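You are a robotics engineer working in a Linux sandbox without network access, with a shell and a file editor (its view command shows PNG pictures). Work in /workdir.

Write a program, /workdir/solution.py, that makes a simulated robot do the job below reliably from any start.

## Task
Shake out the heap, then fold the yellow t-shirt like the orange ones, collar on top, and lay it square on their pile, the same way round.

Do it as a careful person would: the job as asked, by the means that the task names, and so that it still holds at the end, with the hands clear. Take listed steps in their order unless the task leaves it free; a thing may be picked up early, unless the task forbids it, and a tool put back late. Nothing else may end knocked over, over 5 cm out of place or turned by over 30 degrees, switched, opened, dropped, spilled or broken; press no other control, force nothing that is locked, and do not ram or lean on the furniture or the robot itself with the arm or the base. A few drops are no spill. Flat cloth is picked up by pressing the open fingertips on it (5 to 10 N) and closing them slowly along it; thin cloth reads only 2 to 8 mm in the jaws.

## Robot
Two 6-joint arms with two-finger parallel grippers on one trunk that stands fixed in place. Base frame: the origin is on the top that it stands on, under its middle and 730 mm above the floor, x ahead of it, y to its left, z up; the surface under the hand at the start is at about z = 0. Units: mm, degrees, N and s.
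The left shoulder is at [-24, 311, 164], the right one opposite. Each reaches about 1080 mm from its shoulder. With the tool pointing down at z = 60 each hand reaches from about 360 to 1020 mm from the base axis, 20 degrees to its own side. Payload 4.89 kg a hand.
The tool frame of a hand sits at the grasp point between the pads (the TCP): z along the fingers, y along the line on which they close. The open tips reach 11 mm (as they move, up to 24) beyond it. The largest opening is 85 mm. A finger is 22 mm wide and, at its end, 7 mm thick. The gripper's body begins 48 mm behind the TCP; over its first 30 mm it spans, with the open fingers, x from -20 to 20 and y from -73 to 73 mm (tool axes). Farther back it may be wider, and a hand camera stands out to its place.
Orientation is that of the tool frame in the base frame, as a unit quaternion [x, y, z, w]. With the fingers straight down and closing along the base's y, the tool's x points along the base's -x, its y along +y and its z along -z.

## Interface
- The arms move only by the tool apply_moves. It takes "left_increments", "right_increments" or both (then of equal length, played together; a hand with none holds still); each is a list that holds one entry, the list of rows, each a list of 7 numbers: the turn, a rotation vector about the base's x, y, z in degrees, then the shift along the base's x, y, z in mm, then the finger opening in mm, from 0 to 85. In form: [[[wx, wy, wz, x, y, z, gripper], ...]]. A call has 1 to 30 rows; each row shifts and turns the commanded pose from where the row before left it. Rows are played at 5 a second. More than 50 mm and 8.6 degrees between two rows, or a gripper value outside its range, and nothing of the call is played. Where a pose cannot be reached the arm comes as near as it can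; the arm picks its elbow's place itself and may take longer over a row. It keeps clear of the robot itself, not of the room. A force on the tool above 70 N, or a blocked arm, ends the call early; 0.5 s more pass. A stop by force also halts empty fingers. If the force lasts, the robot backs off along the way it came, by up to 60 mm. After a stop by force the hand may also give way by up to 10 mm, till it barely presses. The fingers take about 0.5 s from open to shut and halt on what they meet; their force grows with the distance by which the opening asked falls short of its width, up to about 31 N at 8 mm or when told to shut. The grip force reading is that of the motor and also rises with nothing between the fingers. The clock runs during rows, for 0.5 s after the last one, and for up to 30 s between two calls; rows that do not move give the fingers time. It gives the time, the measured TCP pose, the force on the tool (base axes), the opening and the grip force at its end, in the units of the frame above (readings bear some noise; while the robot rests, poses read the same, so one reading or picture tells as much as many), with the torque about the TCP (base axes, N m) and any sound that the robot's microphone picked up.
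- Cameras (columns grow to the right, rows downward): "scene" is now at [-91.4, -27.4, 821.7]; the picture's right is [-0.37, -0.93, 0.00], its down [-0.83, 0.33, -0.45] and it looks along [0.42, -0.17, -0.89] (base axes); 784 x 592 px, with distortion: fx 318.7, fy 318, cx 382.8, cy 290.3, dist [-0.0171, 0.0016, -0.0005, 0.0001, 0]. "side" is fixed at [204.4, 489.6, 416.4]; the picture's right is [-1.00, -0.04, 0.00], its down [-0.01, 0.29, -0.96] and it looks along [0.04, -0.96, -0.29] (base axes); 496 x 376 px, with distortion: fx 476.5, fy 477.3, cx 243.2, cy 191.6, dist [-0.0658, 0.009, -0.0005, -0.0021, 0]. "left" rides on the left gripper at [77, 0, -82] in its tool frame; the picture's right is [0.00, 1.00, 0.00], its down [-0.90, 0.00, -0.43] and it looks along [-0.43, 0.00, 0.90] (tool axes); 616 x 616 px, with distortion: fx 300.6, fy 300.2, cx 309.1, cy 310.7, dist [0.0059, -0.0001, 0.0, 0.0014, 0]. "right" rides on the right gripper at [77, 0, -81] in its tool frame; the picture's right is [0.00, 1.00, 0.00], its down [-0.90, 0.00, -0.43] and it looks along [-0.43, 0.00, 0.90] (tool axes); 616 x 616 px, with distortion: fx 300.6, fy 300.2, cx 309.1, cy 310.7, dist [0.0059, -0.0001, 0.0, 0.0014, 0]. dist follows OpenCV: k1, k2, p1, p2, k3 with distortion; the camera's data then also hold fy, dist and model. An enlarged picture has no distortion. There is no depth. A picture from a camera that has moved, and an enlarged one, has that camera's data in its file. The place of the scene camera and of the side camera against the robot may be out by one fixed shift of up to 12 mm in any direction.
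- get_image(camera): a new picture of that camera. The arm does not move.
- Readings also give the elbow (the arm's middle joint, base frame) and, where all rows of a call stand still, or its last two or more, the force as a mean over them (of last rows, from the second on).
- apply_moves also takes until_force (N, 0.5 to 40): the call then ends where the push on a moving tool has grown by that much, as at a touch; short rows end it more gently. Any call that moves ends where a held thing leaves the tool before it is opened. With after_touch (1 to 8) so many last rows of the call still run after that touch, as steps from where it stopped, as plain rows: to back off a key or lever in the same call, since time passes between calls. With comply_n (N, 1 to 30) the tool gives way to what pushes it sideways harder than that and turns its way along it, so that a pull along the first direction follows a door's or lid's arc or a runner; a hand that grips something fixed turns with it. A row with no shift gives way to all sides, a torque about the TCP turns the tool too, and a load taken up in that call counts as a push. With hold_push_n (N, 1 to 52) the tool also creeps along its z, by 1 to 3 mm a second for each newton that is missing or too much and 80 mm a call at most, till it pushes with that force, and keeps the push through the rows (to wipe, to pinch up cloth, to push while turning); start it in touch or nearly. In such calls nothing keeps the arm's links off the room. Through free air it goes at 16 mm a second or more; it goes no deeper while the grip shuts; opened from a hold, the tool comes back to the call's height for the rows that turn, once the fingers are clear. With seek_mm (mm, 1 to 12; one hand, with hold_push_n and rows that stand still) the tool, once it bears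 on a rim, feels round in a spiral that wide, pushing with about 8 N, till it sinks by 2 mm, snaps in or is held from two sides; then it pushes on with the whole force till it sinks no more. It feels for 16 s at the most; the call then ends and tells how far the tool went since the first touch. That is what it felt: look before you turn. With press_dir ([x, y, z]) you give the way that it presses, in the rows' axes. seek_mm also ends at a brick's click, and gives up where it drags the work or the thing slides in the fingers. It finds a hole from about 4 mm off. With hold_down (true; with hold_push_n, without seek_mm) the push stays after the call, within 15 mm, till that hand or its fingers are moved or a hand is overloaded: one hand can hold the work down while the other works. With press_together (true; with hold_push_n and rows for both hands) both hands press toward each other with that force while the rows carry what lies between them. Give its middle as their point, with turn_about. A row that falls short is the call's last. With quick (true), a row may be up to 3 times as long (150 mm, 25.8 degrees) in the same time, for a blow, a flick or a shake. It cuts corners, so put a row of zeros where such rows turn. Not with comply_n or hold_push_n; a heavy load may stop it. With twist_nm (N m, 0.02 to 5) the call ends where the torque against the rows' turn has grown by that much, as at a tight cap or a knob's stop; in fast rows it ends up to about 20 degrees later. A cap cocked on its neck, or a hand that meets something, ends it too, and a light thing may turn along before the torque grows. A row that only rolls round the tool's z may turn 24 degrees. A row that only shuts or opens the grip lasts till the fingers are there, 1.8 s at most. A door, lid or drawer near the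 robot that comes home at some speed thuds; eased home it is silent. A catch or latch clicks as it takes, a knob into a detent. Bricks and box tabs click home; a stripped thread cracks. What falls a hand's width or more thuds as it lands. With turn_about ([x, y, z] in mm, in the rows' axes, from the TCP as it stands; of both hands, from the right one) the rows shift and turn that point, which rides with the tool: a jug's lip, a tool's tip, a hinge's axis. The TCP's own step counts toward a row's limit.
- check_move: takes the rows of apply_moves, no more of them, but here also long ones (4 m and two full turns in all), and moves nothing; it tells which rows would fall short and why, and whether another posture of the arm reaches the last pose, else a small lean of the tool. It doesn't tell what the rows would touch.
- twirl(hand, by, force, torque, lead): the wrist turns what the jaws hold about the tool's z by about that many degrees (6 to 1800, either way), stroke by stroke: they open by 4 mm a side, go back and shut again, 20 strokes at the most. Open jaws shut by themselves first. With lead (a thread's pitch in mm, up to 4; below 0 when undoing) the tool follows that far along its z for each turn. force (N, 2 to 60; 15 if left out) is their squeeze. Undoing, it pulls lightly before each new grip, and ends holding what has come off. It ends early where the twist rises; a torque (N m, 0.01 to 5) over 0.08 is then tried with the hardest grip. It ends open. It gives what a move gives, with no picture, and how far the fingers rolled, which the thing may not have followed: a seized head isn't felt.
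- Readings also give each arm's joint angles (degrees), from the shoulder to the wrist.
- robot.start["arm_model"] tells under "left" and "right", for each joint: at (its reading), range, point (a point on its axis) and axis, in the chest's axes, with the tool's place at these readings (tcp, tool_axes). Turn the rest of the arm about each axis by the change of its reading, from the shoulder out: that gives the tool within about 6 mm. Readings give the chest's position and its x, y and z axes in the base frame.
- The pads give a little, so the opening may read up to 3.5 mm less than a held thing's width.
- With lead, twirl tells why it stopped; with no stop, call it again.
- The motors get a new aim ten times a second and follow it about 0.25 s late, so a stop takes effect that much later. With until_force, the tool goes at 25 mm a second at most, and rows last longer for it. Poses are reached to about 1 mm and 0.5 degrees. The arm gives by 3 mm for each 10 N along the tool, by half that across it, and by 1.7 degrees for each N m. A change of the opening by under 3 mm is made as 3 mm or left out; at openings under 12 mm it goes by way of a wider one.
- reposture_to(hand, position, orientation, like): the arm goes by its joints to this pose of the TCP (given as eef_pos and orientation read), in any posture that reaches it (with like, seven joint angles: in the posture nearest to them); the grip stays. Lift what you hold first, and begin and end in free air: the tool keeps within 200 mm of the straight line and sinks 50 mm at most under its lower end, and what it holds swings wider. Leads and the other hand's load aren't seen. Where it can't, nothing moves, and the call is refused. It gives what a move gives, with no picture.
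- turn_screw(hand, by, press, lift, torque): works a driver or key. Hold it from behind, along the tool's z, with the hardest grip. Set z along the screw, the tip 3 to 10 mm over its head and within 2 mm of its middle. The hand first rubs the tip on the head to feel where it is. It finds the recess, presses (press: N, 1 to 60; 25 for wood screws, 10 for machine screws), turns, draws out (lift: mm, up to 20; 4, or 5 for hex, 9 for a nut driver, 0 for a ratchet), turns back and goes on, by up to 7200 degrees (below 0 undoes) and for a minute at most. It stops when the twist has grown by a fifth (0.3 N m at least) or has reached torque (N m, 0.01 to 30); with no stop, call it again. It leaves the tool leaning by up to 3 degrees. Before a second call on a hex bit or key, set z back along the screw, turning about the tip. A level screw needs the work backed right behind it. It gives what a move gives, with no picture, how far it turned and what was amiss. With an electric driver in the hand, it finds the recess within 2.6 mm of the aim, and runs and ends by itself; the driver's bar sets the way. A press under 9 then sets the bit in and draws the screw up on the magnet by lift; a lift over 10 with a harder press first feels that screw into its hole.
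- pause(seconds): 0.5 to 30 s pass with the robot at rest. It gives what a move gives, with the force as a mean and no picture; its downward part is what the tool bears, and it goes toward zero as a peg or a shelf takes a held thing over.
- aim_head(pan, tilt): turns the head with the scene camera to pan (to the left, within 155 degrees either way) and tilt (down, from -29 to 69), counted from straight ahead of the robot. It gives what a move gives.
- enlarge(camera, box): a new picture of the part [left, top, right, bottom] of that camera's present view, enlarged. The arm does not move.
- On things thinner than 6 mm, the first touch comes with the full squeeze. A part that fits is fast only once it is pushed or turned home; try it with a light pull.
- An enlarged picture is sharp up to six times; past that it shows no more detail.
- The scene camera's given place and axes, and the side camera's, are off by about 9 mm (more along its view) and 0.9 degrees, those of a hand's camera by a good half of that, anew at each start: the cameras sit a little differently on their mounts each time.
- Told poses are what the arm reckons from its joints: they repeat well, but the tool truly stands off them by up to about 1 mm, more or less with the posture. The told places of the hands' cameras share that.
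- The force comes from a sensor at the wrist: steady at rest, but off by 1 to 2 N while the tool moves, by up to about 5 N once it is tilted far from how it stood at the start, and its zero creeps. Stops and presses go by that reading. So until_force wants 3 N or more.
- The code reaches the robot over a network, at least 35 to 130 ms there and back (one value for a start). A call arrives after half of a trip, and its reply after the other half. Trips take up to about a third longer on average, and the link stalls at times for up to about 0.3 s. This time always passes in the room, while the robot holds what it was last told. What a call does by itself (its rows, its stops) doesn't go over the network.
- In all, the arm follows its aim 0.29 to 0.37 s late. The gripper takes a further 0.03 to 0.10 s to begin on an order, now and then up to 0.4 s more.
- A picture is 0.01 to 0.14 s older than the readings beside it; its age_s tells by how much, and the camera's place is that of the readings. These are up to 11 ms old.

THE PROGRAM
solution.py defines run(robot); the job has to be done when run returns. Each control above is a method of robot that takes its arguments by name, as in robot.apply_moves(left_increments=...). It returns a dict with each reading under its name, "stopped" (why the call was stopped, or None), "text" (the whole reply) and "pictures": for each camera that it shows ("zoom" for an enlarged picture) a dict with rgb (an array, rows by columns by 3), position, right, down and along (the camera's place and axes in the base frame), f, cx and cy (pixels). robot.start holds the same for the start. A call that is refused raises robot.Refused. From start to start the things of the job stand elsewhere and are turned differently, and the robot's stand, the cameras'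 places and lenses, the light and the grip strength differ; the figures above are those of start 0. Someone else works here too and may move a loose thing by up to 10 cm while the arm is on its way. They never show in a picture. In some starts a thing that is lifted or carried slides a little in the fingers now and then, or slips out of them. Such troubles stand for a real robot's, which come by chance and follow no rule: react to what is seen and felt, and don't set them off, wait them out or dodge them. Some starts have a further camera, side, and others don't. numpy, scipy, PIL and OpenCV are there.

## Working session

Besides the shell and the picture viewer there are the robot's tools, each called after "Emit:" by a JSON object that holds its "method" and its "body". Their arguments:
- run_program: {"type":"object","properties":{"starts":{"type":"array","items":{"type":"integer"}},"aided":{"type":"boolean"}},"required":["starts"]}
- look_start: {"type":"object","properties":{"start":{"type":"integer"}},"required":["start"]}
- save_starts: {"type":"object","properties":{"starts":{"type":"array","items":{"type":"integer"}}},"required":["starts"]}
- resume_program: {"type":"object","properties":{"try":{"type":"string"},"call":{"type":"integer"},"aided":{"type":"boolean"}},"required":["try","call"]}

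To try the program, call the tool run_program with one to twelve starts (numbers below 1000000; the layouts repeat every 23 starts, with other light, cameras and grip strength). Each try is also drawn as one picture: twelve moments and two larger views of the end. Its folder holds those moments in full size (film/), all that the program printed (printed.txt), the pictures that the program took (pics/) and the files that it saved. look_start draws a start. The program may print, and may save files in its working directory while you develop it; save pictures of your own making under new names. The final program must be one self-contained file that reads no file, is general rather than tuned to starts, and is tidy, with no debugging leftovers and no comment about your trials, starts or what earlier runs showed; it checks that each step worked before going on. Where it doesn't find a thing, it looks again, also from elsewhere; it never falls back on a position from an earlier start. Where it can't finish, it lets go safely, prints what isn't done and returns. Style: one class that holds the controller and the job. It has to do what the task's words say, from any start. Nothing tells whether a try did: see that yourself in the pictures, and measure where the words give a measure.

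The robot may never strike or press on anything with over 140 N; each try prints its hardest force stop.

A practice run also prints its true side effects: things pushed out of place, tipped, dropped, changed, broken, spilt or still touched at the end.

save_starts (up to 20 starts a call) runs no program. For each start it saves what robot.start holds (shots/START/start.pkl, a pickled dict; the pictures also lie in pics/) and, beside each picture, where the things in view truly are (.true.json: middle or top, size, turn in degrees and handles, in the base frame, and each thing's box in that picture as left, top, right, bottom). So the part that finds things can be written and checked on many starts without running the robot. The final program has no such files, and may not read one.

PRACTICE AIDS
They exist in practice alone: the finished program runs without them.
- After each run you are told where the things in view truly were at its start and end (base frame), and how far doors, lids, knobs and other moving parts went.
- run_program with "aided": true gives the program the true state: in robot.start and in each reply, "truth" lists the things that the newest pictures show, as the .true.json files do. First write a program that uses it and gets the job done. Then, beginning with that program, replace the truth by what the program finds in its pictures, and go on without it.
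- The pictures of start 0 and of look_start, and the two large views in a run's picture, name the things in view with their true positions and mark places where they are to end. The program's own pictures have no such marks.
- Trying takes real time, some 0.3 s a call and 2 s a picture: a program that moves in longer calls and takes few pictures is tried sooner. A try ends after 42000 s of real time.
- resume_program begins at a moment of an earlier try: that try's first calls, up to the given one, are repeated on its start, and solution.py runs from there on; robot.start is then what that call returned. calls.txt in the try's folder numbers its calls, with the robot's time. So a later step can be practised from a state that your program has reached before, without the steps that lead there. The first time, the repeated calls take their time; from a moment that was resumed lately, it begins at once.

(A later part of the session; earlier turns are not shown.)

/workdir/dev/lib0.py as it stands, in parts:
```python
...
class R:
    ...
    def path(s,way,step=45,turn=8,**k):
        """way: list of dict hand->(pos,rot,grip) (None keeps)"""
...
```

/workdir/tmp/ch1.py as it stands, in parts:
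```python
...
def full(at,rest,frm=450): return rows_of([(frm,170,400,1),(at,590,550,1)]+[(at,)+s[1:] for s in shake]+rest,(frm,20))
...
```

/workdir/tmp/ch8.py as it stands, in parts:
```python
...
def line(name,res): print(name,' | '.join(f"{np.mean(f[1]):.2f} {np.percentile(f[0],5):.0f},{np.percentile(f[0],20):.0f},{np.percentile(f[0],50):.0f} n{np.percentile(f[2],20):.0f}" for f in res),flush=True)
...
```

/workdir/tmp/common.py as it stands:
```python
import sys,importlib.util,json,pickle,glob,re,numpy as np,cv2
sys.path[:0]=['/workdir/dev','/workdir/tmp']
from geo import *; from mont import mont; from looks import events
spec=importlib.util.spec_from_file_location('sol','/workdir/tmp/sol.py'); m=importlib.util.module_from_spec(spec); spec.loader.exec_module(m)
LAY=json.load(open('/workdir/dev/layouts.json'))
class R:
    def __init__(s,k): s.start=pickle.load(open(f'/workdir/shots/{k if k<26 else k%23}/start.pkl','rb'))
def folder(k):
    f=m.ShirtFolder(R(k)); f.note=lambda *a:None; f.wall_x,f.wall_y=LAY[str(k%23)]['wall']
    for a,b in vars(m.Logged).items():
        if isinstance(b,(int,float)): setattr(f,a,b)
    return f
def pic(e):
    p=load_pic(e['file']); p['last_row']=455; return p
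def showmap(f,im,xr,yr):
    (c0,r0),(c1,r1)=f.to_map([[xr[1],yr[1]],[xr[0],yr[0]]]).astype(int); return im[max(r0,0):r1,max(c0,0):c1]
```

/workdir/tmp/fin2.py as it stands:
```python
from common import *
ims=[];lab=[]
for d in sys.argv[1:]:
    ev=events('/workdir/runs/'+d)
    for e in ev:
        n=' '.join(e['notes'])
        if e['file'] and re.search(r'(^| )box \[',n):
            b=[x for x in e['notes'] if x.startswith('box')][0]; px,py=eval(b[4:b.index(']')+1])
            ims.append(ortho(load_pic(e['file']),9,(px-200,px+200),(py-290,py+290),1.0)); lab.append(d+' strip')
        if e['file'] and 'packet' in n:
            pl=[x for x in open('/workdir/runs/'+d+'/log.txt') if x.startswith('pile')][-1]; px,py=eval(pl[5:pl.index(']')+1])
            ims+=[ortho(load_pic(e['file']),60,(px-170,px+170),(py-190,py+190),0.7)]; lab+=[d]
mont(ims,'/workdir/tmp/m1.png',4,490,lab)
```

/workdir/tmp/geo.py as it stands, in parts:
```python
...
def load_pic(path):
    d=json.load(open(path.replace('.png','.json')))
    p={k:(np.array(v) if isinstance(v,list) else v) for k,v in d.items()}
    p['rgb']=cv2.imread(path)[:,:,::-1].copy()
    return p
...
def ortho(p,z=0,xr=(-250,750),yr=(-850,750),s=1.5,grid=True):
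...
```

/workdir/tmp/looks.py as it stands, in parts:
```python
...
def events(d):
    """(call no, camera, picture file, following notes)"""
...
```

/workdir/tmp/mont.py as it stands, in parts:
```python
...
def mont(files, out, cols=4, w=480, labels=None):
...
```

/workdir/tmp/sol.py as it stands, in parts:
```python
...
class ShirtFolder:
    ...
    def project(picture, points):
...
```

View /workdir/tmp/m1.png

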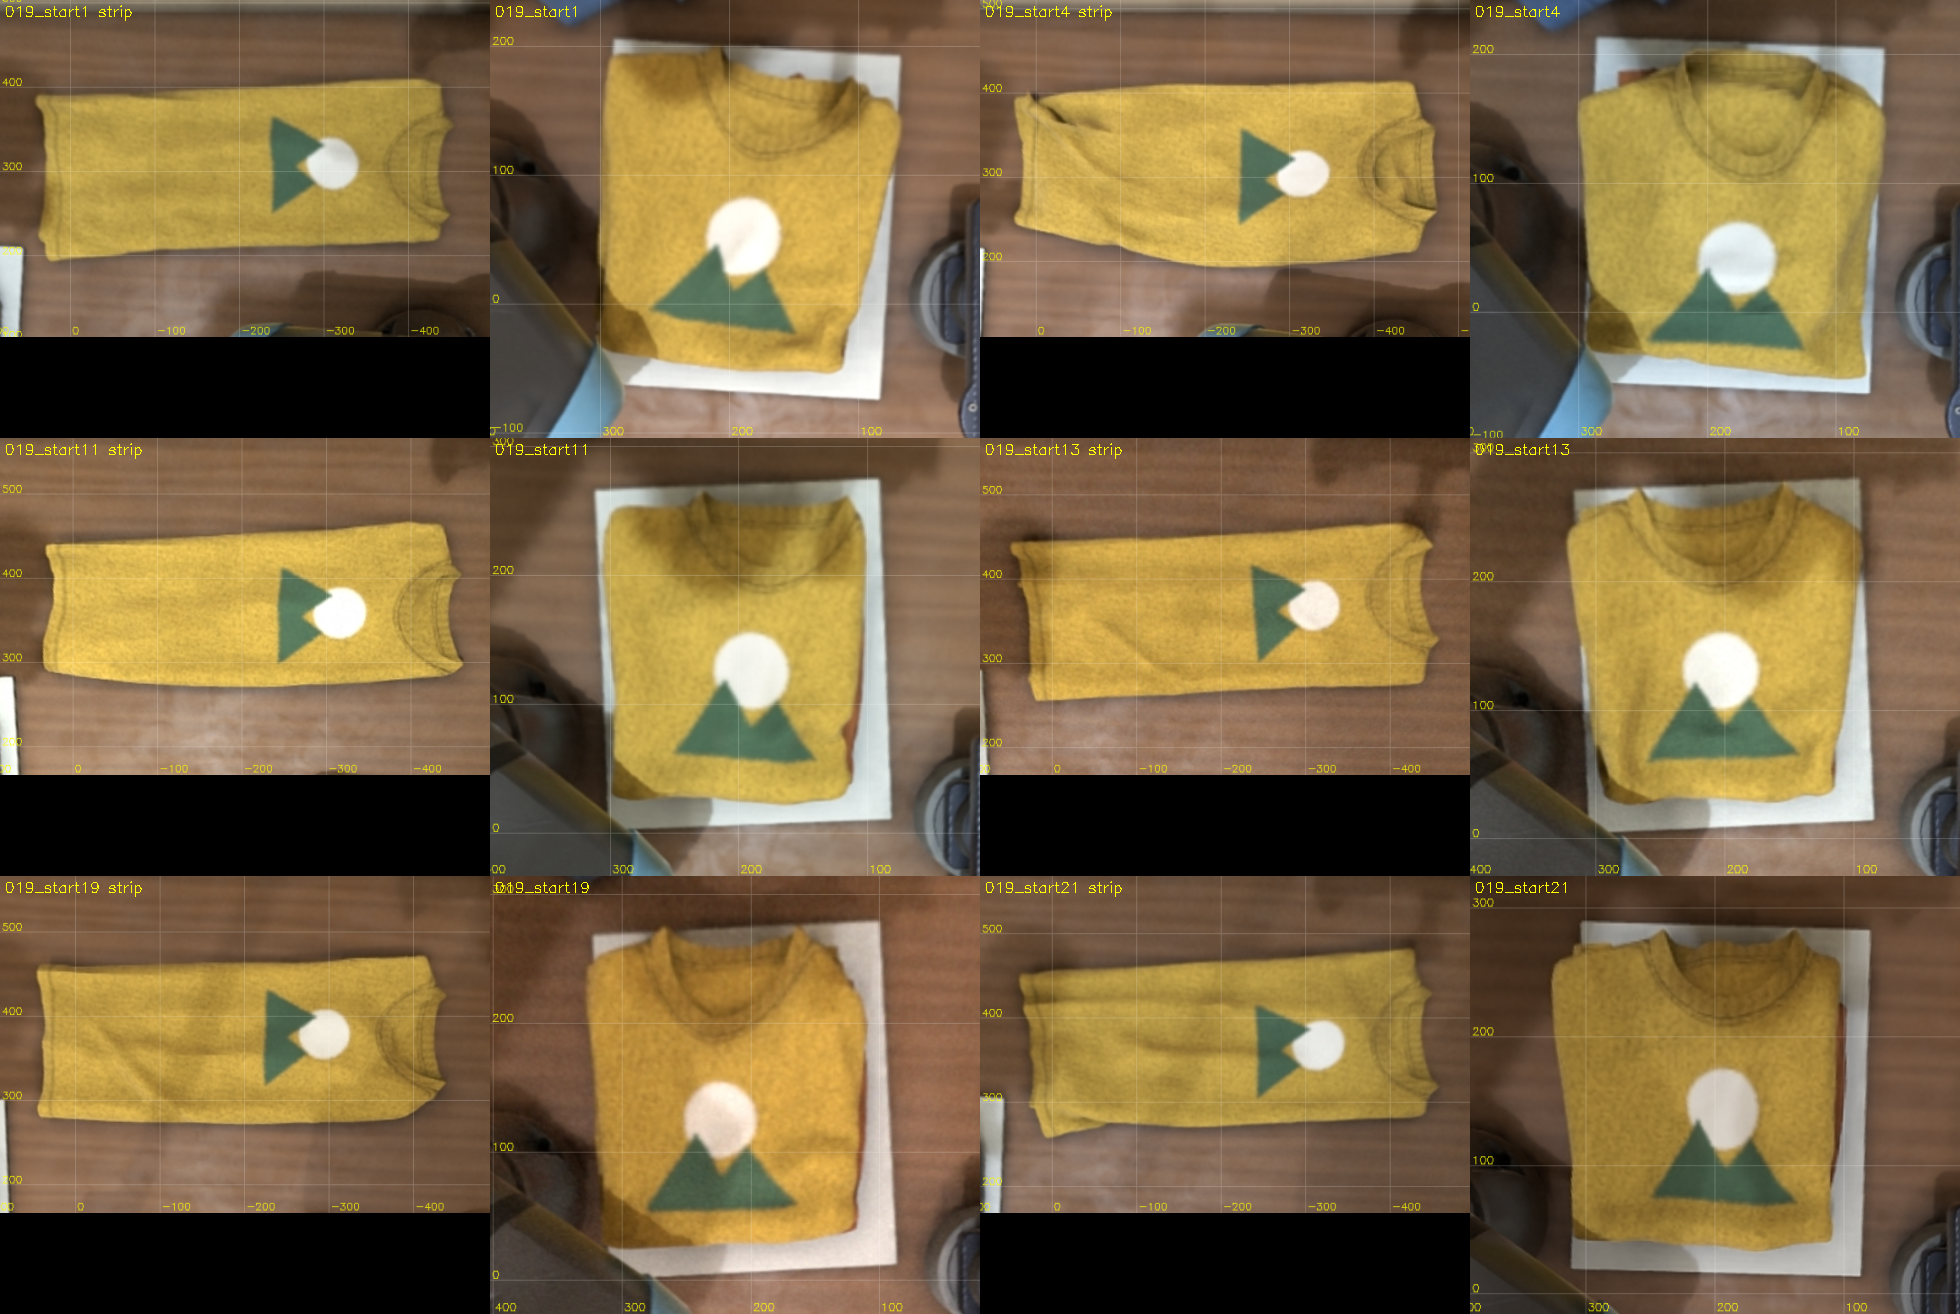

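```bash
cd /workdir/tmp; python3 fin2.py 019_start{3,6,7,14,22,16}
```

```text
(no output)
```

View /workdir/tmp/m1.png

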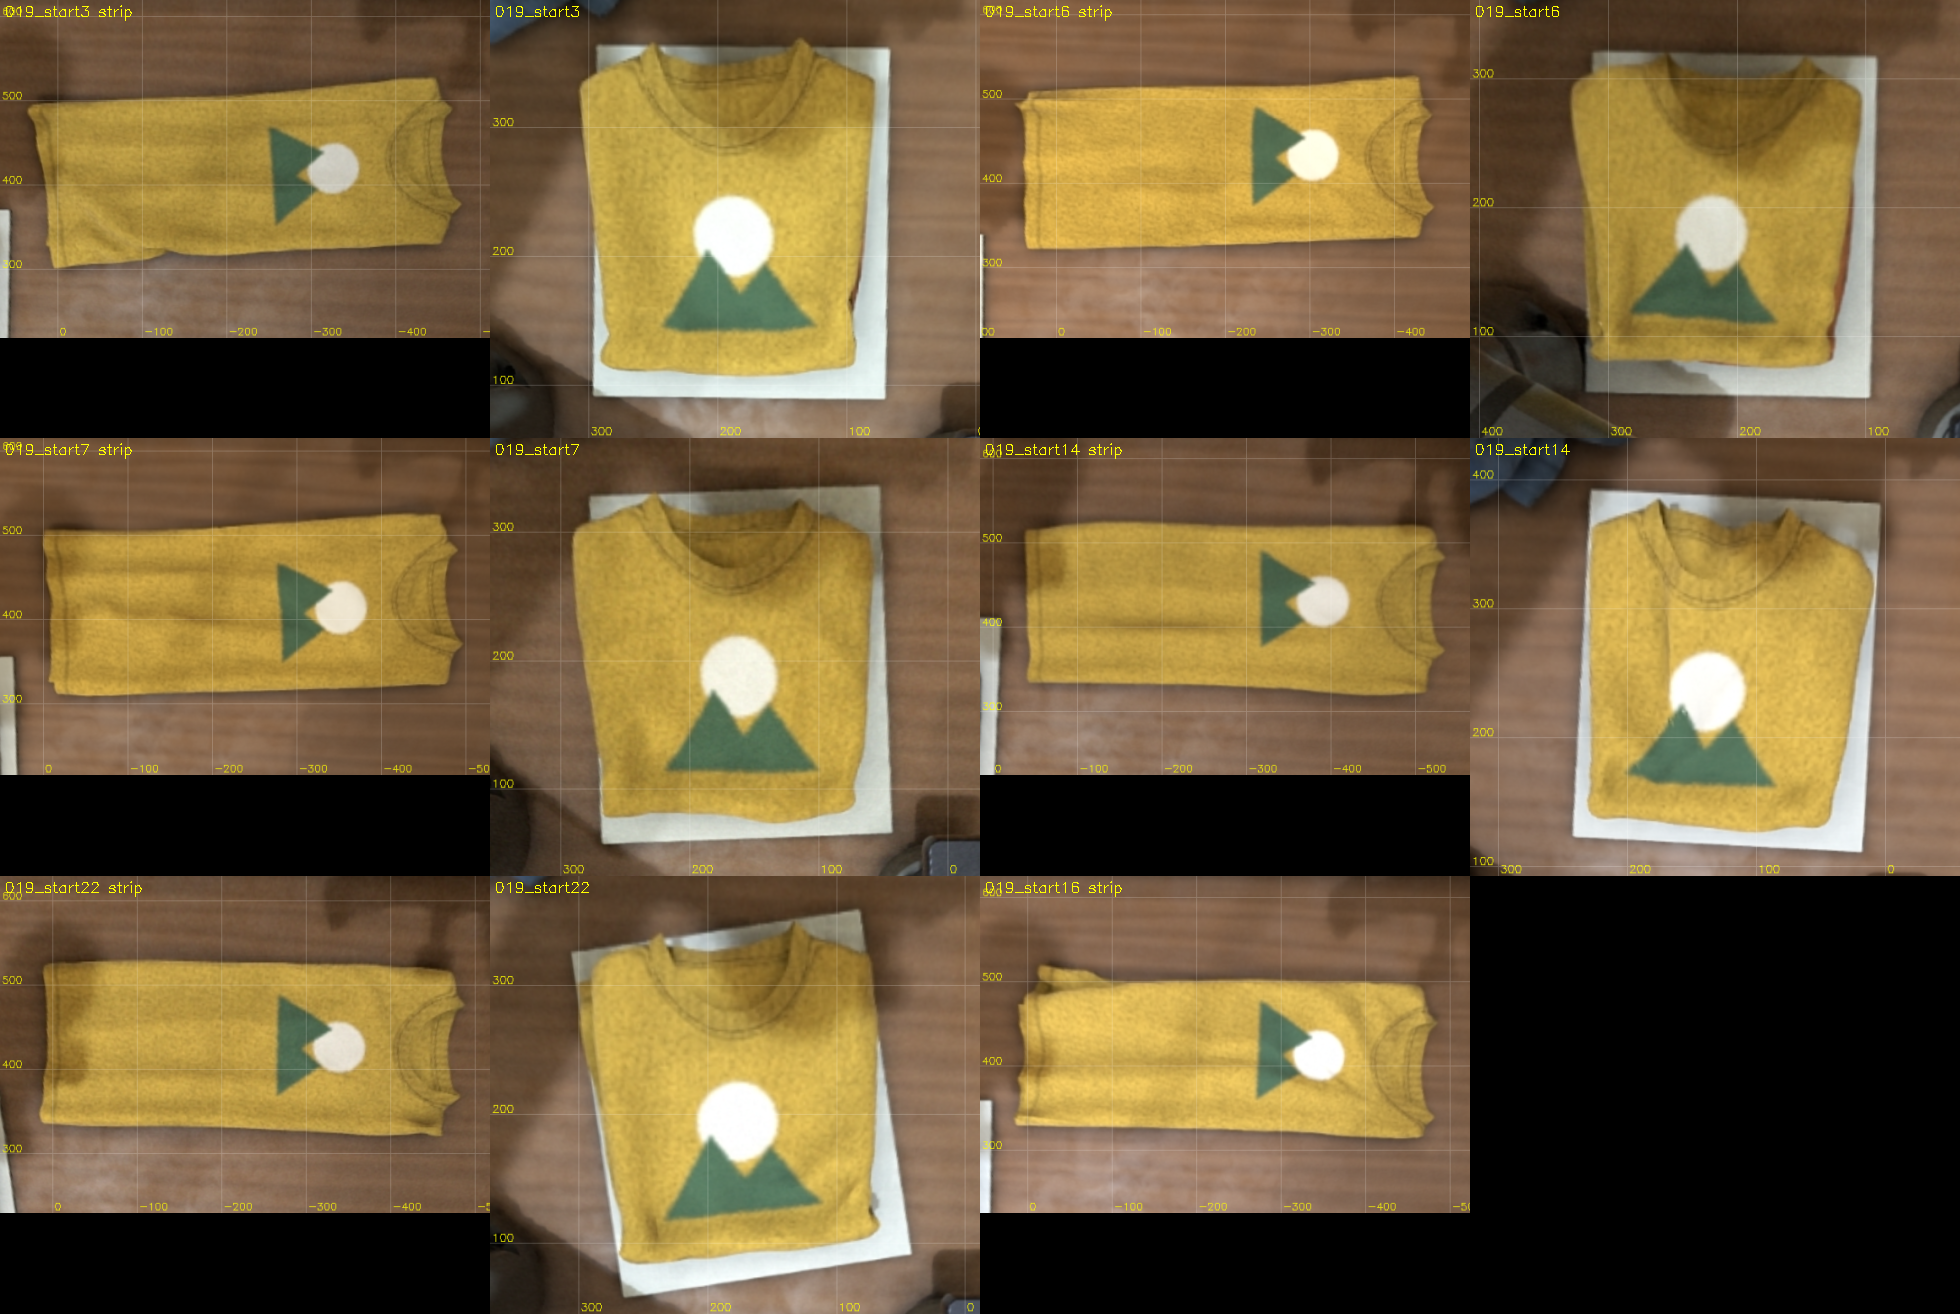

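```bash
cd /workdir; ls runs/019_start3/film runs/019_start3/pics | head -70; for s in 1 4 11 13 19 21 3 6 7 14 22; do echo $s $(ls runs/019_start$s/pics | grep -c side.png); done
```

```text
runs/019_start3/film:
00_0s.png
01_12s.png
02_34s.png
03_51s.png
04_73s.png
05_89s.png
06_101s.png
07_114s.png
08_133s.png
09_148s.png
10_170s.png
11_177s.png

runs/019_start3/pics:
000_left.json
000_left.png
000_right.json
000_right.png
000_scene.json
000_scene.png
000_side.json
000_side.png
003_left.json
003_left.png
004_right.json
004_right.png
006_left.json
006_left.png
009_left.json
009_left.png
011_right.json
011_right.png
014_right.json
014_right.png
016_left.json
016_left.png
017_right.json
017_right.png
025_left.json
025_left.png
033_left.json
033_left.png
041_left.json
041_left.png
050_left.json
050_left.png
058_scene.json
058_scene.png
062_left.json
062_left.png
063_right.json
063_right.png
071_scene.json
071_scene.png
075_left.json
075_left.png
076_right.json
076_right.png
083_scene.json
083_scene.png
086_right.json
086_right.png
087_left.json
087_left.png
094_scene.json
094_scene.png
095_side.json
095_side.png
097_scene.json
1 3
4 3
11 3
13 3
19 3
21 3
3 3
6 3
7 3
14 3
22 3
```

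View /workdir/runs/019_start3/film.png

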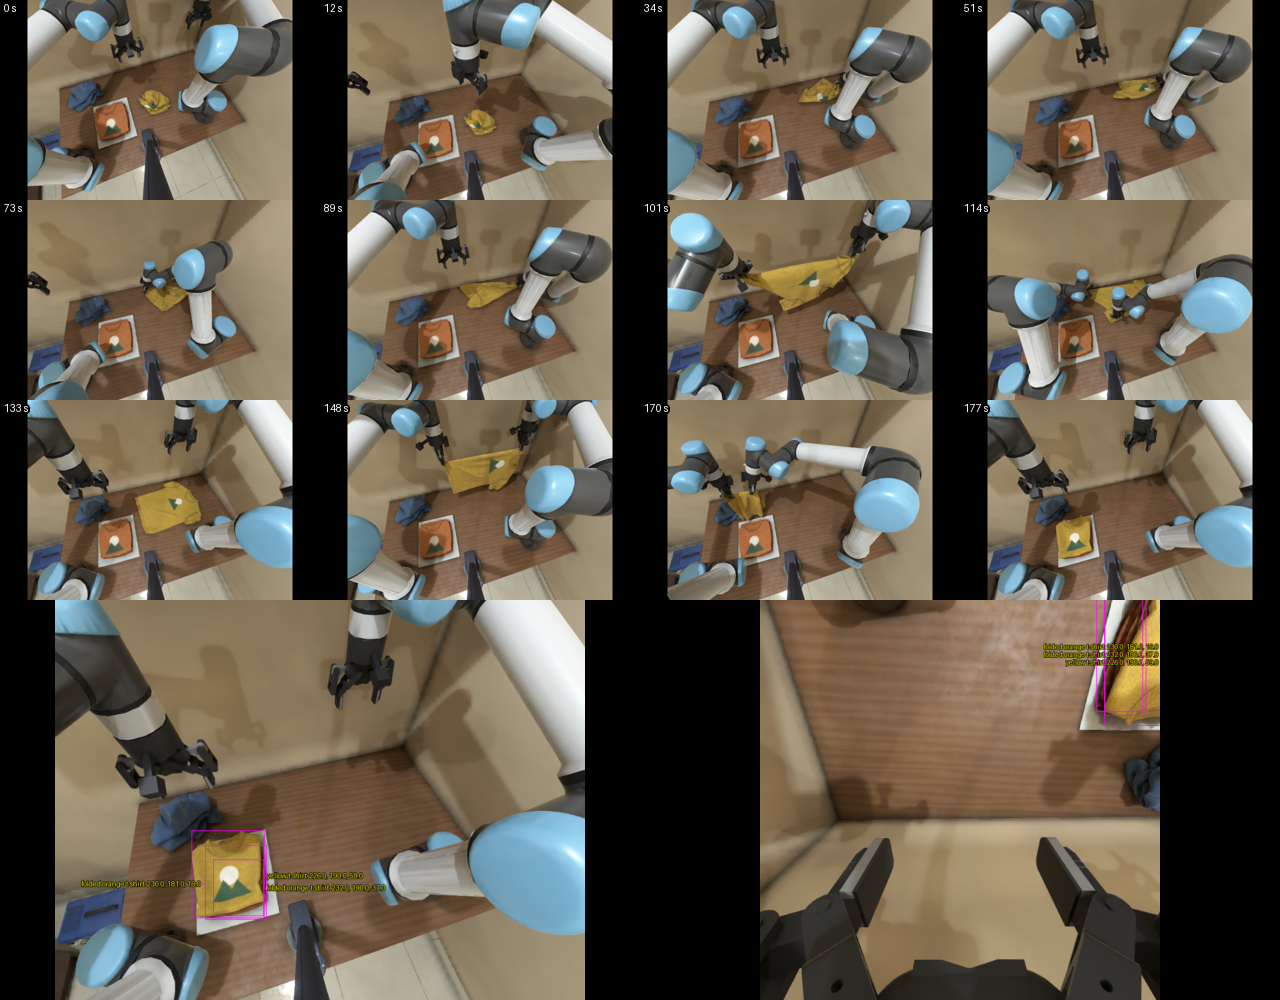

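```bash
cd /workdir/tmp; cat mont.py; cat > v5.py <<'EOF'
import sys,glob,cv2,numpy as np
from mont import mont
from geo import *
ims=[];lab=[]
for d in sys.argv[1:]:
    for cam in ('side','scene'):
        fs=sorted(glob.glob(f'/workdir/runs/{d}/pics/*_{cam}.png'))[-2:]
        for f in fs[:1] if cam=='scene' else fs:
            p=load_pic(f); im=p['rgb']; 
            hsv=cv2.cvtColor(im,cv2.COLOR_RGB2HSV); m=((hsv[...,0]>17)&(hsv[...,0]<32)&(hsv[...,1]>130)).astype(np.uint8)
            m=cv2.morphologyEx(m,cv2.MORPH_OPEN,np.ones((3,3)))
            ys,xs=np.nonzero(m)
            if len(xs)<10: c=(200,200)
            else: c=(np.median(xs),np.median(ys))
            w=300 if cam=='side' else 220
            ims.append(cv2.getRectSubPix(im,(w,w*3//4),(float(c[0]),float(c[1])))); lab.append(d[4:]+' '+cam)
mont(ims,'/workdir/tmp/m1.png',6,330,lab)
EOF
python3 v5.py 019_start{1,4,11,13,19,21,3,6,7,14,22}
```

```text
import sys, cv2, numpy as np
def mont(files, out, cols=4, w=480, labels=None):
    ims=[]
    for i,f in enumerate(files):
        im=cv2.imread(f) if isinstance(f,str) else f
        h=int(im.shape[0]*w/im.shape[1]); im=cv2.resize(im,(w,h),interpolation=cv2.INTER_AREA)
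        cv2.putText(im,str(labels[i]) if labels else (f[-28:] if isinstance(f,str) else str(i)),(4,16),0,0.5,(0,255,255),1)
        ims.append(im)
    H=max(i.shape[0] for i in ims)
    ims=[np.pad(i,((0,H-i.shape[0]),(0,0),(0,0))) for i in ims]
    while len(ims)%cols: ims.append(np.zeros_like(ims[0]))
    cv2.imwrite(out,np.vstack([np.hstack(ims[i:i+cols]) for i in range(0,len(ims),cols)]))
if __name__=='__main__':
    mont(sys.argv[4:],sys.argv[1],int(sys.argv[2]),int(sys.argv[3]))
```

View /workdir/tmp/m1.png

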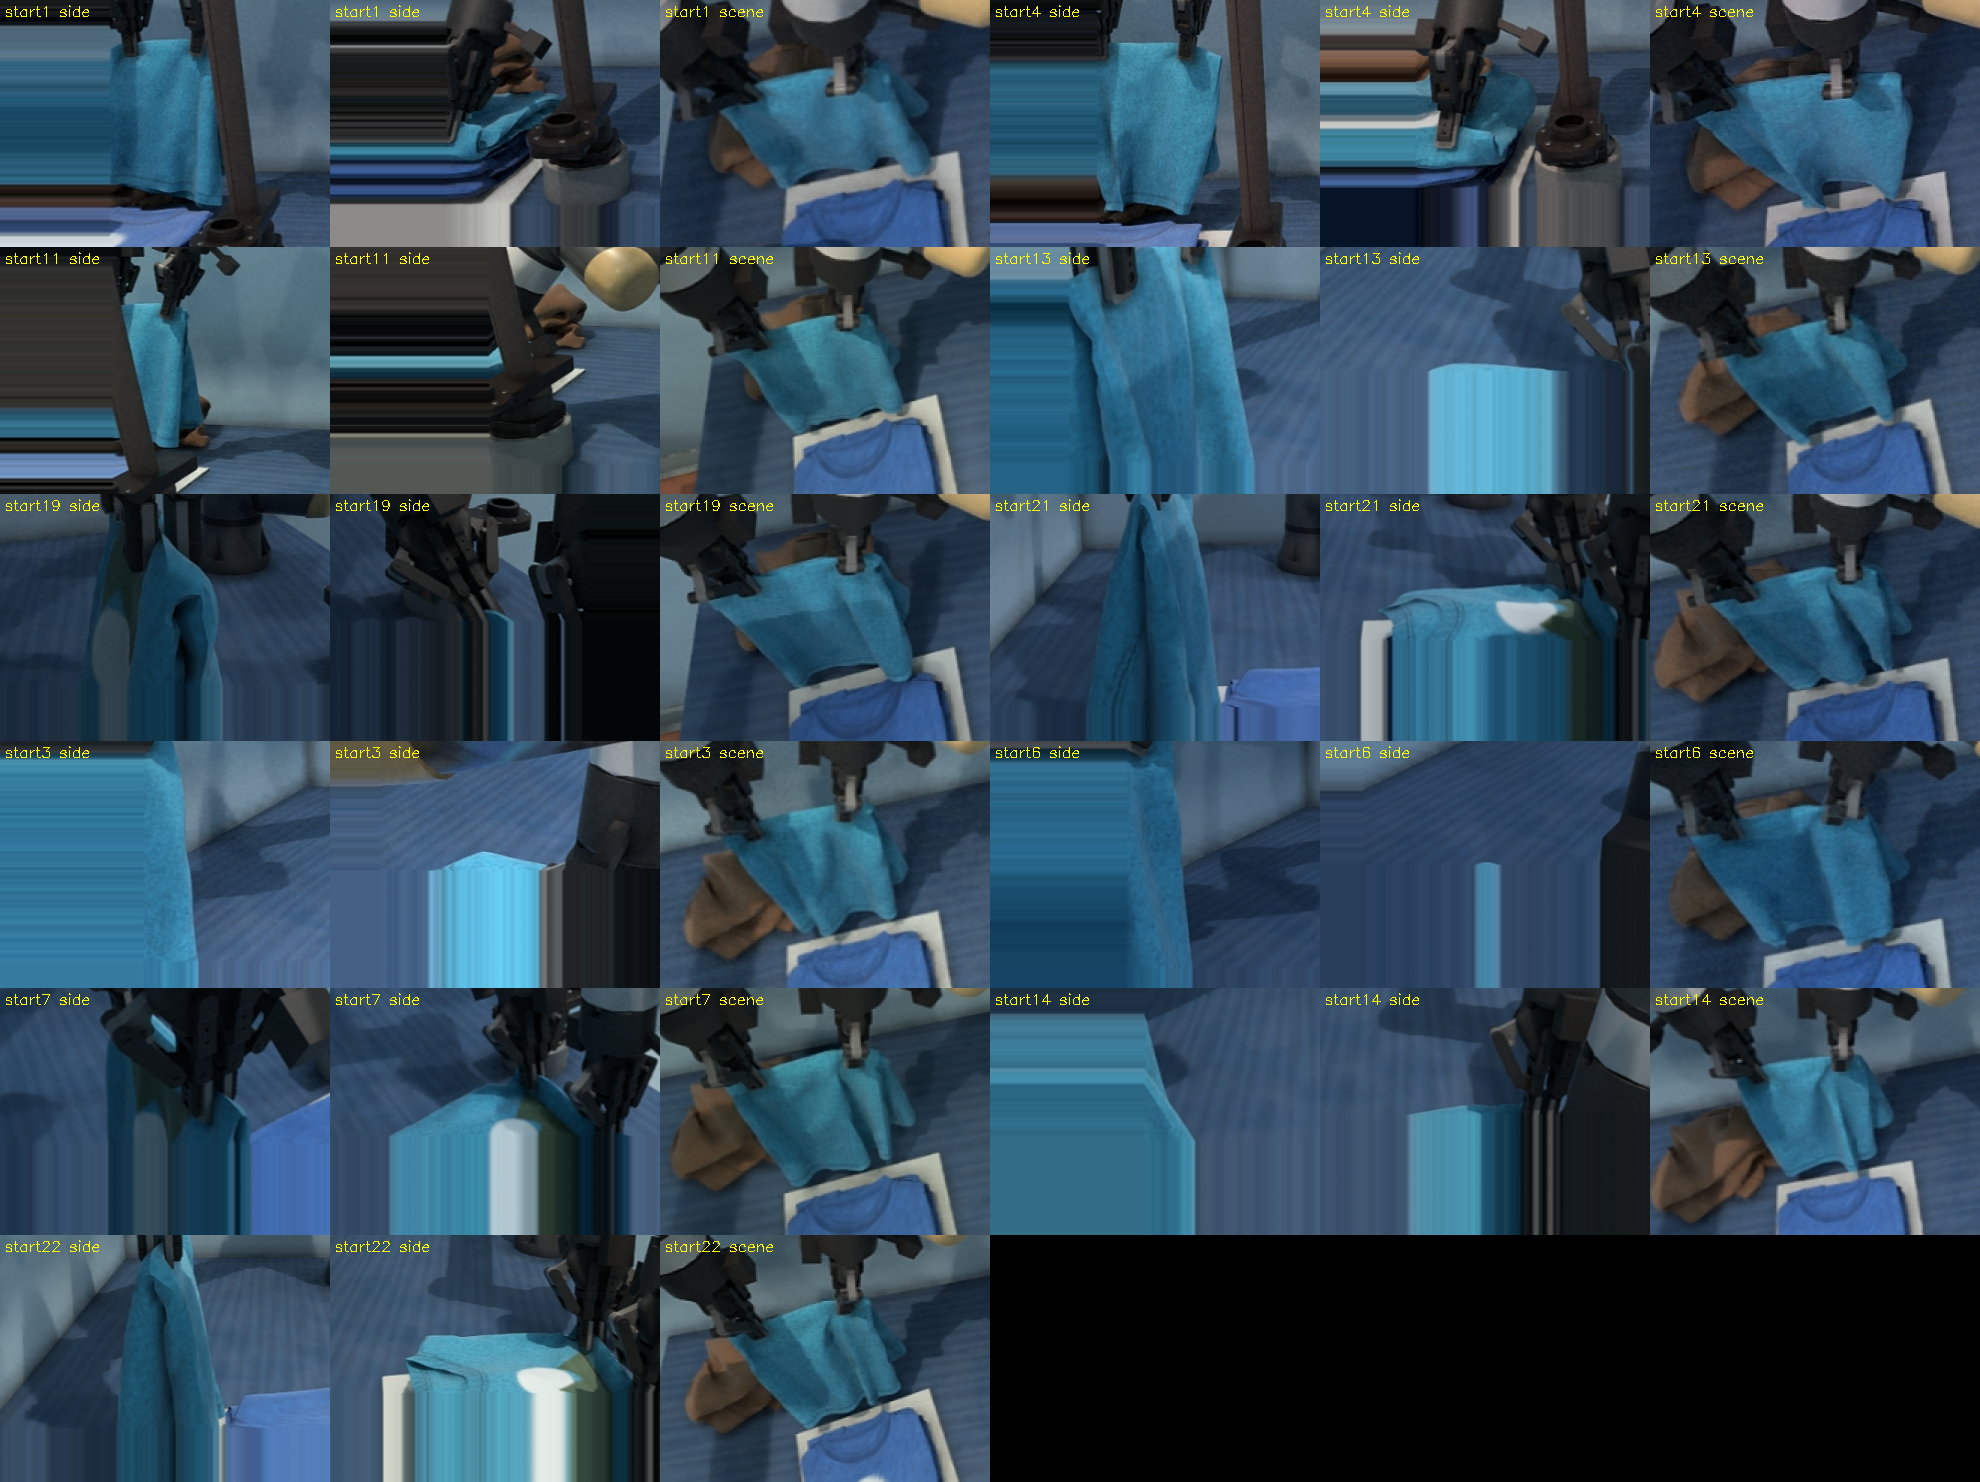

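```bash
cd /workdir/tmp; cat looks.py | head -40; cat geo.py; cat > v6.py <<'EOF'
from common import *
ims=[];lab=[]
for d in sys.argv[1:]:
    ev=events('/workdir/runs/'+d)
    for e in ev:
        n=e['notes']
        if e['file'] and any(x.startswith('hold (True') for x in n):
            pn=eval([x for x in n if x.startswith('pinch')][0][6:])
            c=(np.array(pn['left'])+pn['right'])/2; W=LAY[str(int(d.split('start')[1])%23)]['wall'][0]
            x0,x1,y0,y1=W-560,W+20,c[1]-310,c[1]+290
            im=ortho(load_pic(e['file']),4,(x0,x1),(y0,y1),1.0)
            for p in pn.values(): cv2.circle(im,(int(y1-p[1]),int(x1-p[0])),6,(0,0,255),2)
            ims.append(im); lab.append(d[4:]+' '+[x for x in n if x.startswith('match')][0][:10])
            print(d,[x[:110] for x in n if x.startswith('fits')])
mont(ims,'/workdir/tmp/m1.png',4,490,lab)
EOF
python3 v6.py 019_start{1,4,11,13,19,21,3,6,7,14,22,16}
```

```text
import sys,re,glob,os,numpy as np,cv2
sys.path.insert(0,'/workdir/tmp')
from geo import *; from mont import mont
def events(d):
    """(call no, camera, picture file, following notes)"""
    L=open(d+'/log.txt').read().split('\n'); ev=[]; files=sorted(glob.glob(d+'/pics/*.png')); files=[f for f in files if not os.path.basename(f).startswith('000')]
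    k=0;t=0
    for i,l in enumerate(L):
        m=re.match(r'#(\d+) t=([\d.]+)',l)
        if m: t=float(m.group(2))
        m=re.match(r"#(\d+) .*get_image.*'camera': '(\w+)'",l)
        if m:
            notes=[]
            for x in L[i+1:]:
                if x.startswith('#'): break
                notes.append(x)
            ev.append(dict(n=int(m.group(1)),cam=m.group(2),file=files[k] if k<len(files) else None,notes=notes,t=t)); k+=1
    return ev
def view(e,xr=(80,680),yr=(-680,200),z=4):
    im=ortho(load_pic(e['file']),z,xr,yr,1.6)
    for x in e['notes']:
        if x.startswith('pinch'):
            for h,p in eval(x[6:]).items(): cv2.circle(im,(int((yr[1]-p[1])/1.6),int((xr[1]-p[0])/1.6)),7,(0,0,255) if h=='right' else (255,0,0),2)
    return im
if __name__=='__main__':
    run=sys.argv[1]; kind=sys.argv[2]; ims=[];lab=[]
    for s in sys.argv[3:]:
        for e in events(f'/workdir/runs/{run}_start{s}'):
            n=' '.join(e['notes'])
            if e['file'] and (('L' in kind and re.search('match|box',n)) or ('T' in kind and 'trailing' in n)):
                ims.append(view(e)); m=re.search(r'match (\d+)',n); lab.append(f"{s} t{e['t']:.0f} "+(m.group(1) if m else 'tr'))
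    mont(ims,'/workdir/tmp/m1.png',5,390,lab)
import numpy as np, cv2, pickle, json
def load_pic(path):
    d=json.load(open(path.replace('.png','.json')))
    p={k:(np.array(v) if isinstance(v,list) else v) for k,v in d.items()}
    p['rgb']=cv2.imread(path)[:,:,::-1].copy()
    return p
def project(p,P):
    P=np.asarray(P,float)-p['position']
    z=P@p['along']; x=P@p['right']/z; y=P@p['down']/z
    if 'dist' in p:
        k1,k2,p1,p2,k3=p['dist']; r2=x*x+y*y
        g=1+k1*r2+k2*r2*r2+k3*r2**3
        x,y=x*g+2*p1*x*y+p2*(r2+2*x*x), y*g+p1*(r2+2*y*y)+2*p2*x*y
    u=p['f']*x+p['cx']; v=p.get('fy',p['f'])*y+p['cy']
    u=np.where(z>1,u,-1e4)
    return np.stack([u,v],-1)
def ray(p,uv):
    uv=np.asarray(uv,float).reshape(-1,1,2)
    K=np.array([[p['f'],0,p['cx']],[0,p.get('fy',p['f']),p['cy']],[0,0,1]])
    n=cv2.undistortPoints(uv,K,np.array(p.get('dist',np.zeros(5)),float)).reshape(-1,2)
    return n[:,:1]*p['right']+n[:,1:]*p['down']+p['along']
def onplane(p,uv,z=0):
    d=ray(p,uv); t=(z-p['position'][2])/d[:,2]
    return p['position']+d*t[:,None]
def ortho(p,z=0,xr=(-250,750),yr=(-850,750),s=1.5,grid=True):
    xs=np.arange(xr[1],xr[0],-s); ys=np.arange(yr[1],yr[0],-s)
    Y,X=np.meshgrid(ys,xs)
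    uv=project(p,np.stack([X,Y,np.full_like(X,z)],-1)).astype(np.float32)
    im=cv2.remap(p['rgb'][:,:,::-1],uv[...,0],uv[...,1],cv2.INTER_LINEAR)
    if grid:
        o=im.copy()
        for x in range(-1000,1000,100):
            r=int((xr[1]-x)/s); cv2.line(o,(0,r),(im.shape[1],r),(255,255,255),1); cv2.putText(im,str(x),(2,r-2),0,0.4,(0,255,255),1)
        for y in range(-1000,1000,100):
            c=int((yr[1]-y)/s); cv2.line(o,(c,0),(c,im.shape[0]),(255,255,255),1); cv2.putText(im,str(y),(c+2,im.shape[0]-4),0,0.4,(0,255,255),1)
        im=cv2.addWeighted(im,0.8,o,0.2,0)
    return im
019_start1 ['fits -1 0.8700000047683716 331.7 1.85 [398.84, -420.07] [390.11, -5.62] -2.0', 'fits 1 0.8299999833106995 333.88 -7.4 [198.07, -394.65] [249.44, -5.03] -17.0']
019_start4 ['fits -1 0.7799999713897705 317.07 4.84 [390.9, -438.1] [421.55, -38.82] 4.0', 'fits 1 0.8399999737739563 319.81 -3.58 [191.28, -409.16] [279.99, -11.77] 5.0']
019_start11 ['fits -1 0.8700000047683716 321.89 3.41 [445.48, -424.14] [391.45, -17.51] 6.0', 'fits 1 0.7799999713897705 320.52 -2.69 [249.29, -436.31] [243.88, -25.4] 4.0']
019_start13 ['fits -1 0.9399999976158142 327.74 -0.41 [476.26, -410.36] [438.06, 10.5] 7.0', 'fits 1 0.8700000047683716 330.85 1.53 [291.0, -421.07] [248.48, -1.74] 0.0']
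019_start19 ['fits -1 0.8799999952316284 324.03 0.72 [441.69, -404.55] [408.54, 2.88] -2.0', 'fits 1 0.8100000023841858 328.11 -1.72 [240.76, -414.99] [260.6, 2.81] 5.0']
019_start21 ['fits -1 0.9399999976158142 320.78 0.12 [472.04, -395.23] [389.26, 13.05] 10.0', 'fits 1 0.6700000166893005 317.86 -3.72 [266.27, -420.61] [241.39, -15.56] 8.0']
019_start3 ['fits -1 0.9399999976158142 329.75 0.64 [501.39, -422.39] [457.19, -1.01] 8.0', 'fits 1 0.8100000023841858 330.55 2.86 [309.0, -442.84] [266.26, -11.72] 9.0']
019_start6 ['fits -1 0.800000011920929 324.51 -1.69 [490.47, -410.17] [532.27, 4.24] 1.0', 'fits 1 0.5799999833106995 319.44 -0.08 [295.44, -387.04] [375.17, 10.69] 7.0']
019_start7 ['fits -1 0.9399999976158142 326.76 -0.25 [494.97, -438.84] [419.25, -25.44] 7.0', 'fits 1 0.7200000286102295 320.75 -1.59 [290.01, -464.38] [271.21, -53.53] 9.0']
019_start14 ['fits -1 0.7300000190734863 321.57 2.48 [520.16, -500.84] [541.6, -87.73] 13.0', 'fits 1 0.9100000262260437 323.68 0.22 [312.98, -465.15] [404.0, -59.06] 6.0']
019_start22 ['fits -1 0.7699999809265137 329.01 -2.42 [520.17, -458.71] [556.47, -29.08] 10.0', 'fits 1 0.8600000143051147 329.13 -1.29 [321.37, -434.41] [389.25, -17.68] 10.0']
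019_start16 ['fits -1 0.8199999928474426 329.96 -3.96 [500.43, -466.05] [526.43, -39.31] 4.0', 'fits 1 0.9399999976158142 332.69 0.13 [309.87, -454.75] [353.2, -29.78] 8.0']
```

View /workdir/tmp/m1.png

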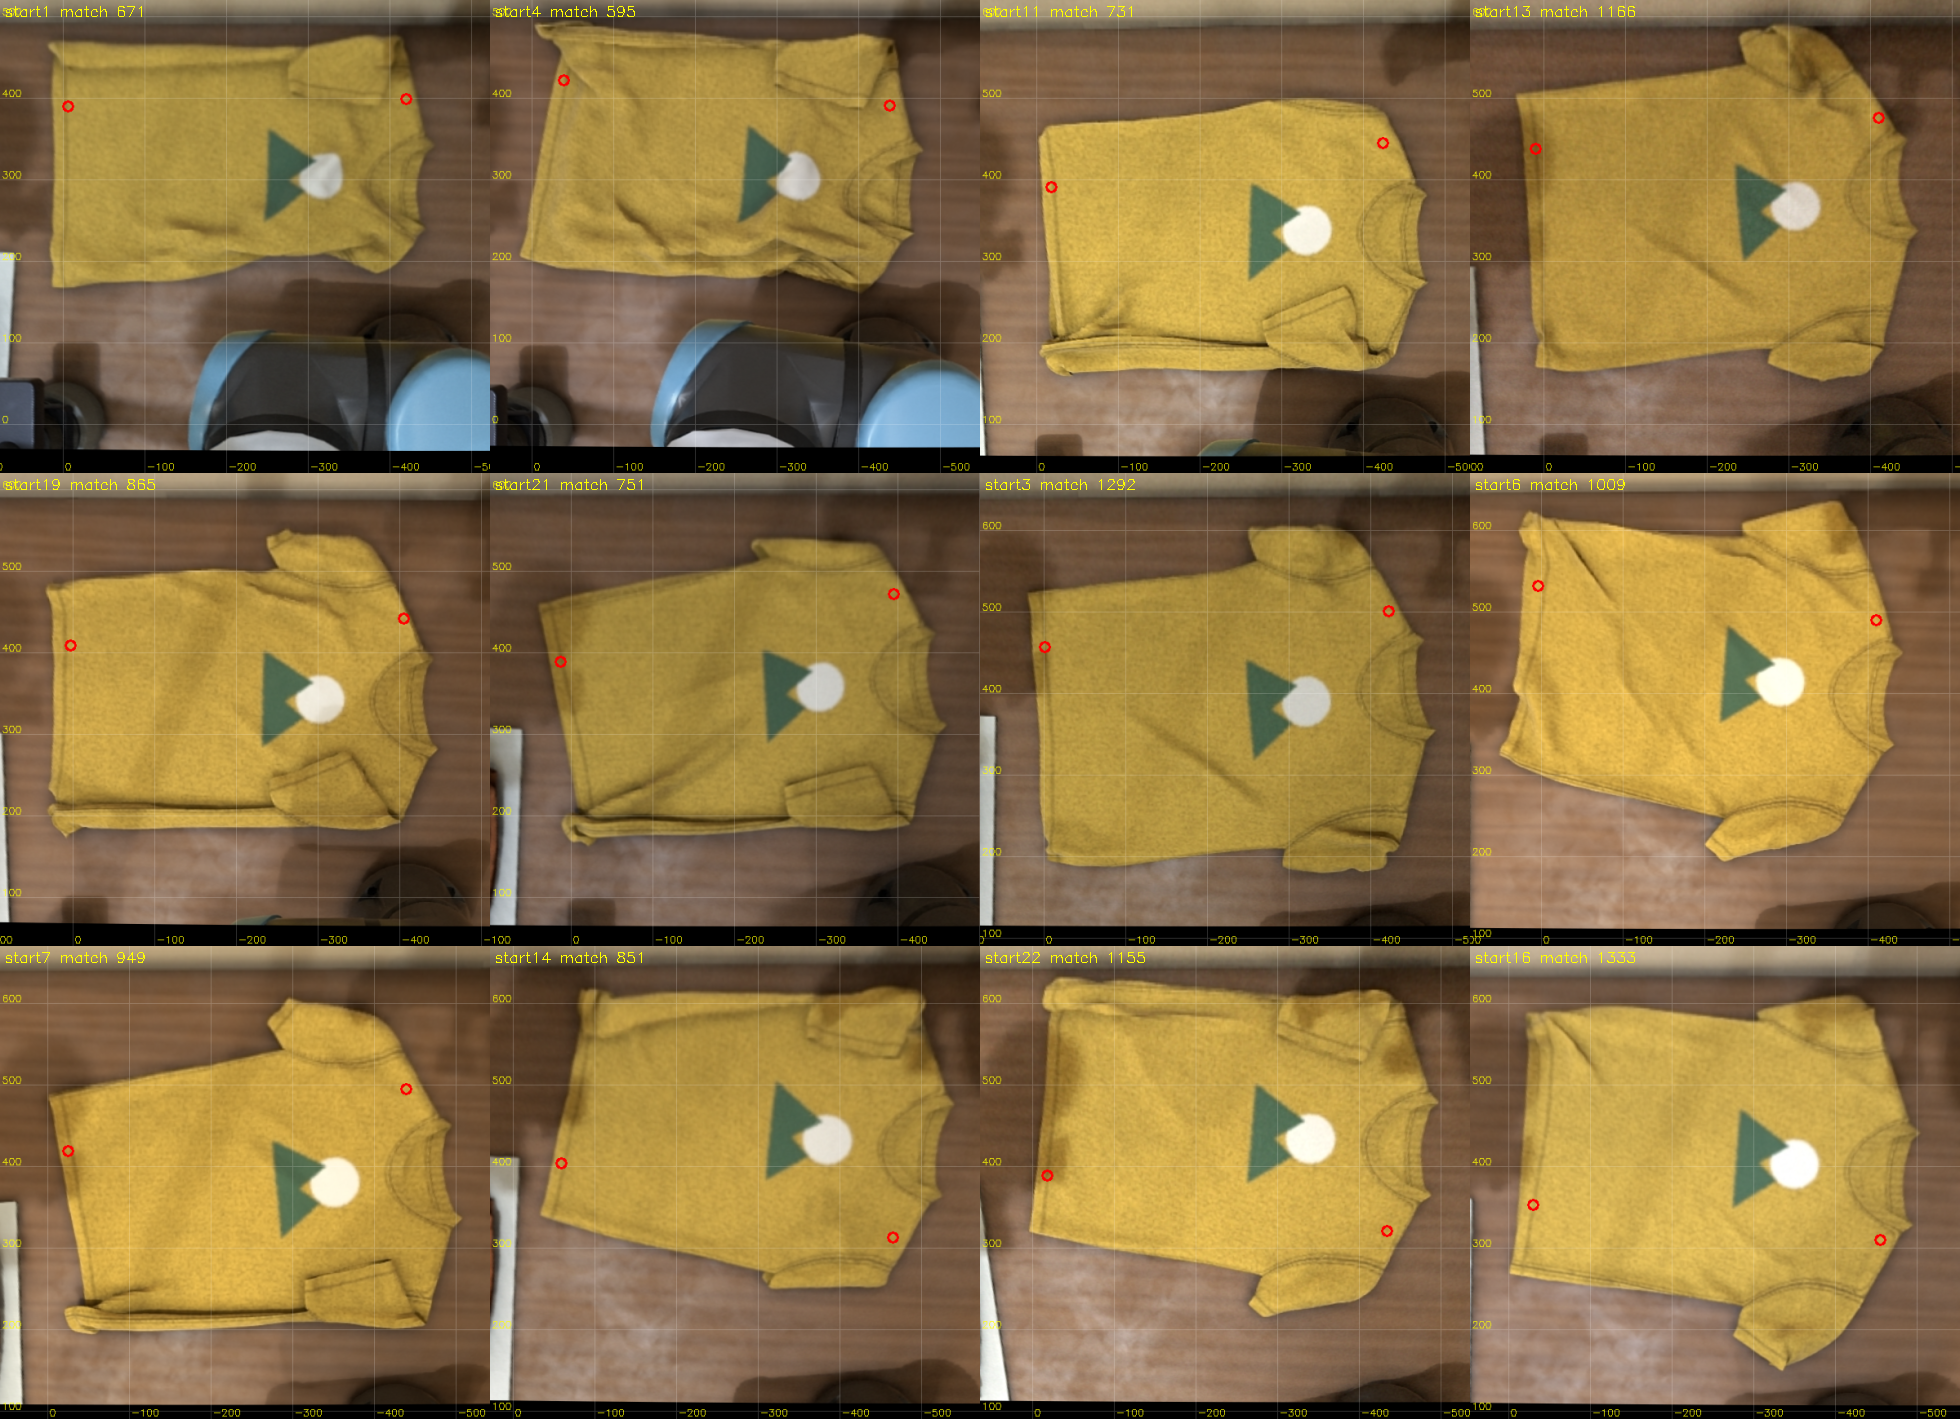

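```bash
cd /workdir/tmp; python3 -c "
import json;print(json.dumps(json.load(open('/workdir/start0/pics/000_scene.true.json'))) if __import__('os').path.exists('/workdir/start0/pics/000_scene.true.json') else 'no')" | cut -c1-1500; cat > v7.py <<'EOF'
from common import *
def frameview(p,c,ang,z,half=165,s=0.7):
    a=np.radians(ang); A=np.array([np.cos(a),np.sin(a)]); B=np.array([-np.sin(a),np.cos(a)])
    t=np.arange(half,-half,-s); V,U=np.meshgrid(t,t)
    P=np.concatenate([np.array(c[:2])+U[...,None]*A+V[...,None]*B,np.full(U.shape+(1,),z)],-1)
    uv=project(p,P).astype(np.float32); im=cv2.remap(p['rgb'][:,:,::-1],uv[...,0],uv[...,1],cv2.INTER_CUBIC)
    f=lambda u,v:(int((half-v)/s),int((half-u)/s))
    cv2.rectangle(im,f(122,107.5),f(-122,-107.5),(255,0,255),1); cv2.line(im,f(160,0),f(-160,0),(255,0,255),1)
    return im
def camerr(d):
    cam=[x for x in open('/workdir/runs/'+d+'/log.txt') if x.startswith('camera left')]
    return np.array(eval(cam[0][12:])) if cam else np.zeros(2)
def top(d):
    L=[l for l in open(f'/workdir/runs/{d}/log.txt') if l.strip().startswith('truth') and 'orange' in l]
    T=json.loads(L[-1].strip()[6:]); return max([t for t in T if 'orange' in t['name']],key=lambda t:t['centre'][2])
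if __name__=='__main__':
  ims=[];lab=[]
  for d in sys.argv[1:]:
    ev=events('/workdir/runs/'+d); o=top(d)
    e=[e for e in ev if e['file'] and any(x.startswith('pile') for x in e['notes'])][-1]
    p=load_pic(e['file']); p['position']=p['position']-[*camerr(d),0]
    ims.append(frameview(p,o['centre'],o['yaw']+90,42)); lab.append(d)
    pl=[x for x in e['notes'] if x.startswith('pile')][0]; print(d,pl,o['centre'],o['yaw']+90)
  mont(ims,'/workdir/tmp/m1.png',4,470,lab)
EOF
python3 v7.py 019_start{1,11,13,21,3,6,14,22}
```

```text
no
019_start1 pile [66.2, 195.85] -5.22 [222.45, 200.17] [68.0, 198.0, 37.0] -2.0
019_start11 pile [136.74, 203.12] 1.24 [220.67, 197.23] [140.0, 208.0, 37.0] 4.0
019_start13 pile [141.43, 207.7] 2.0 [221.86, 198.4] [147.0, 211.0, 37.0] 4.0
019_start21 pile [154.74, 199.82] -1.97 [226.52, 204.12] [160.0, 201.0, 37.0] -1.0
019_start3 pile [229.13, 186.94] -0.79 [228.39, 206.01] [232.0, 190.0, 37.0] 0.0
019_start6 pile [191.31, 217.21] -2.61 [220.99, 197.43] [193.0, 220.0, 37.0] 0.0
019_start14 pile [262.64, 132.07] -3.33 [225.91, 203.44] [267.0, 136.0, 37.0] -1.0
019_start22 pile [215.19, 178.87] 7.85 [227.08, 203.34] [219.0, 180.0, 37.0] 9.0
```

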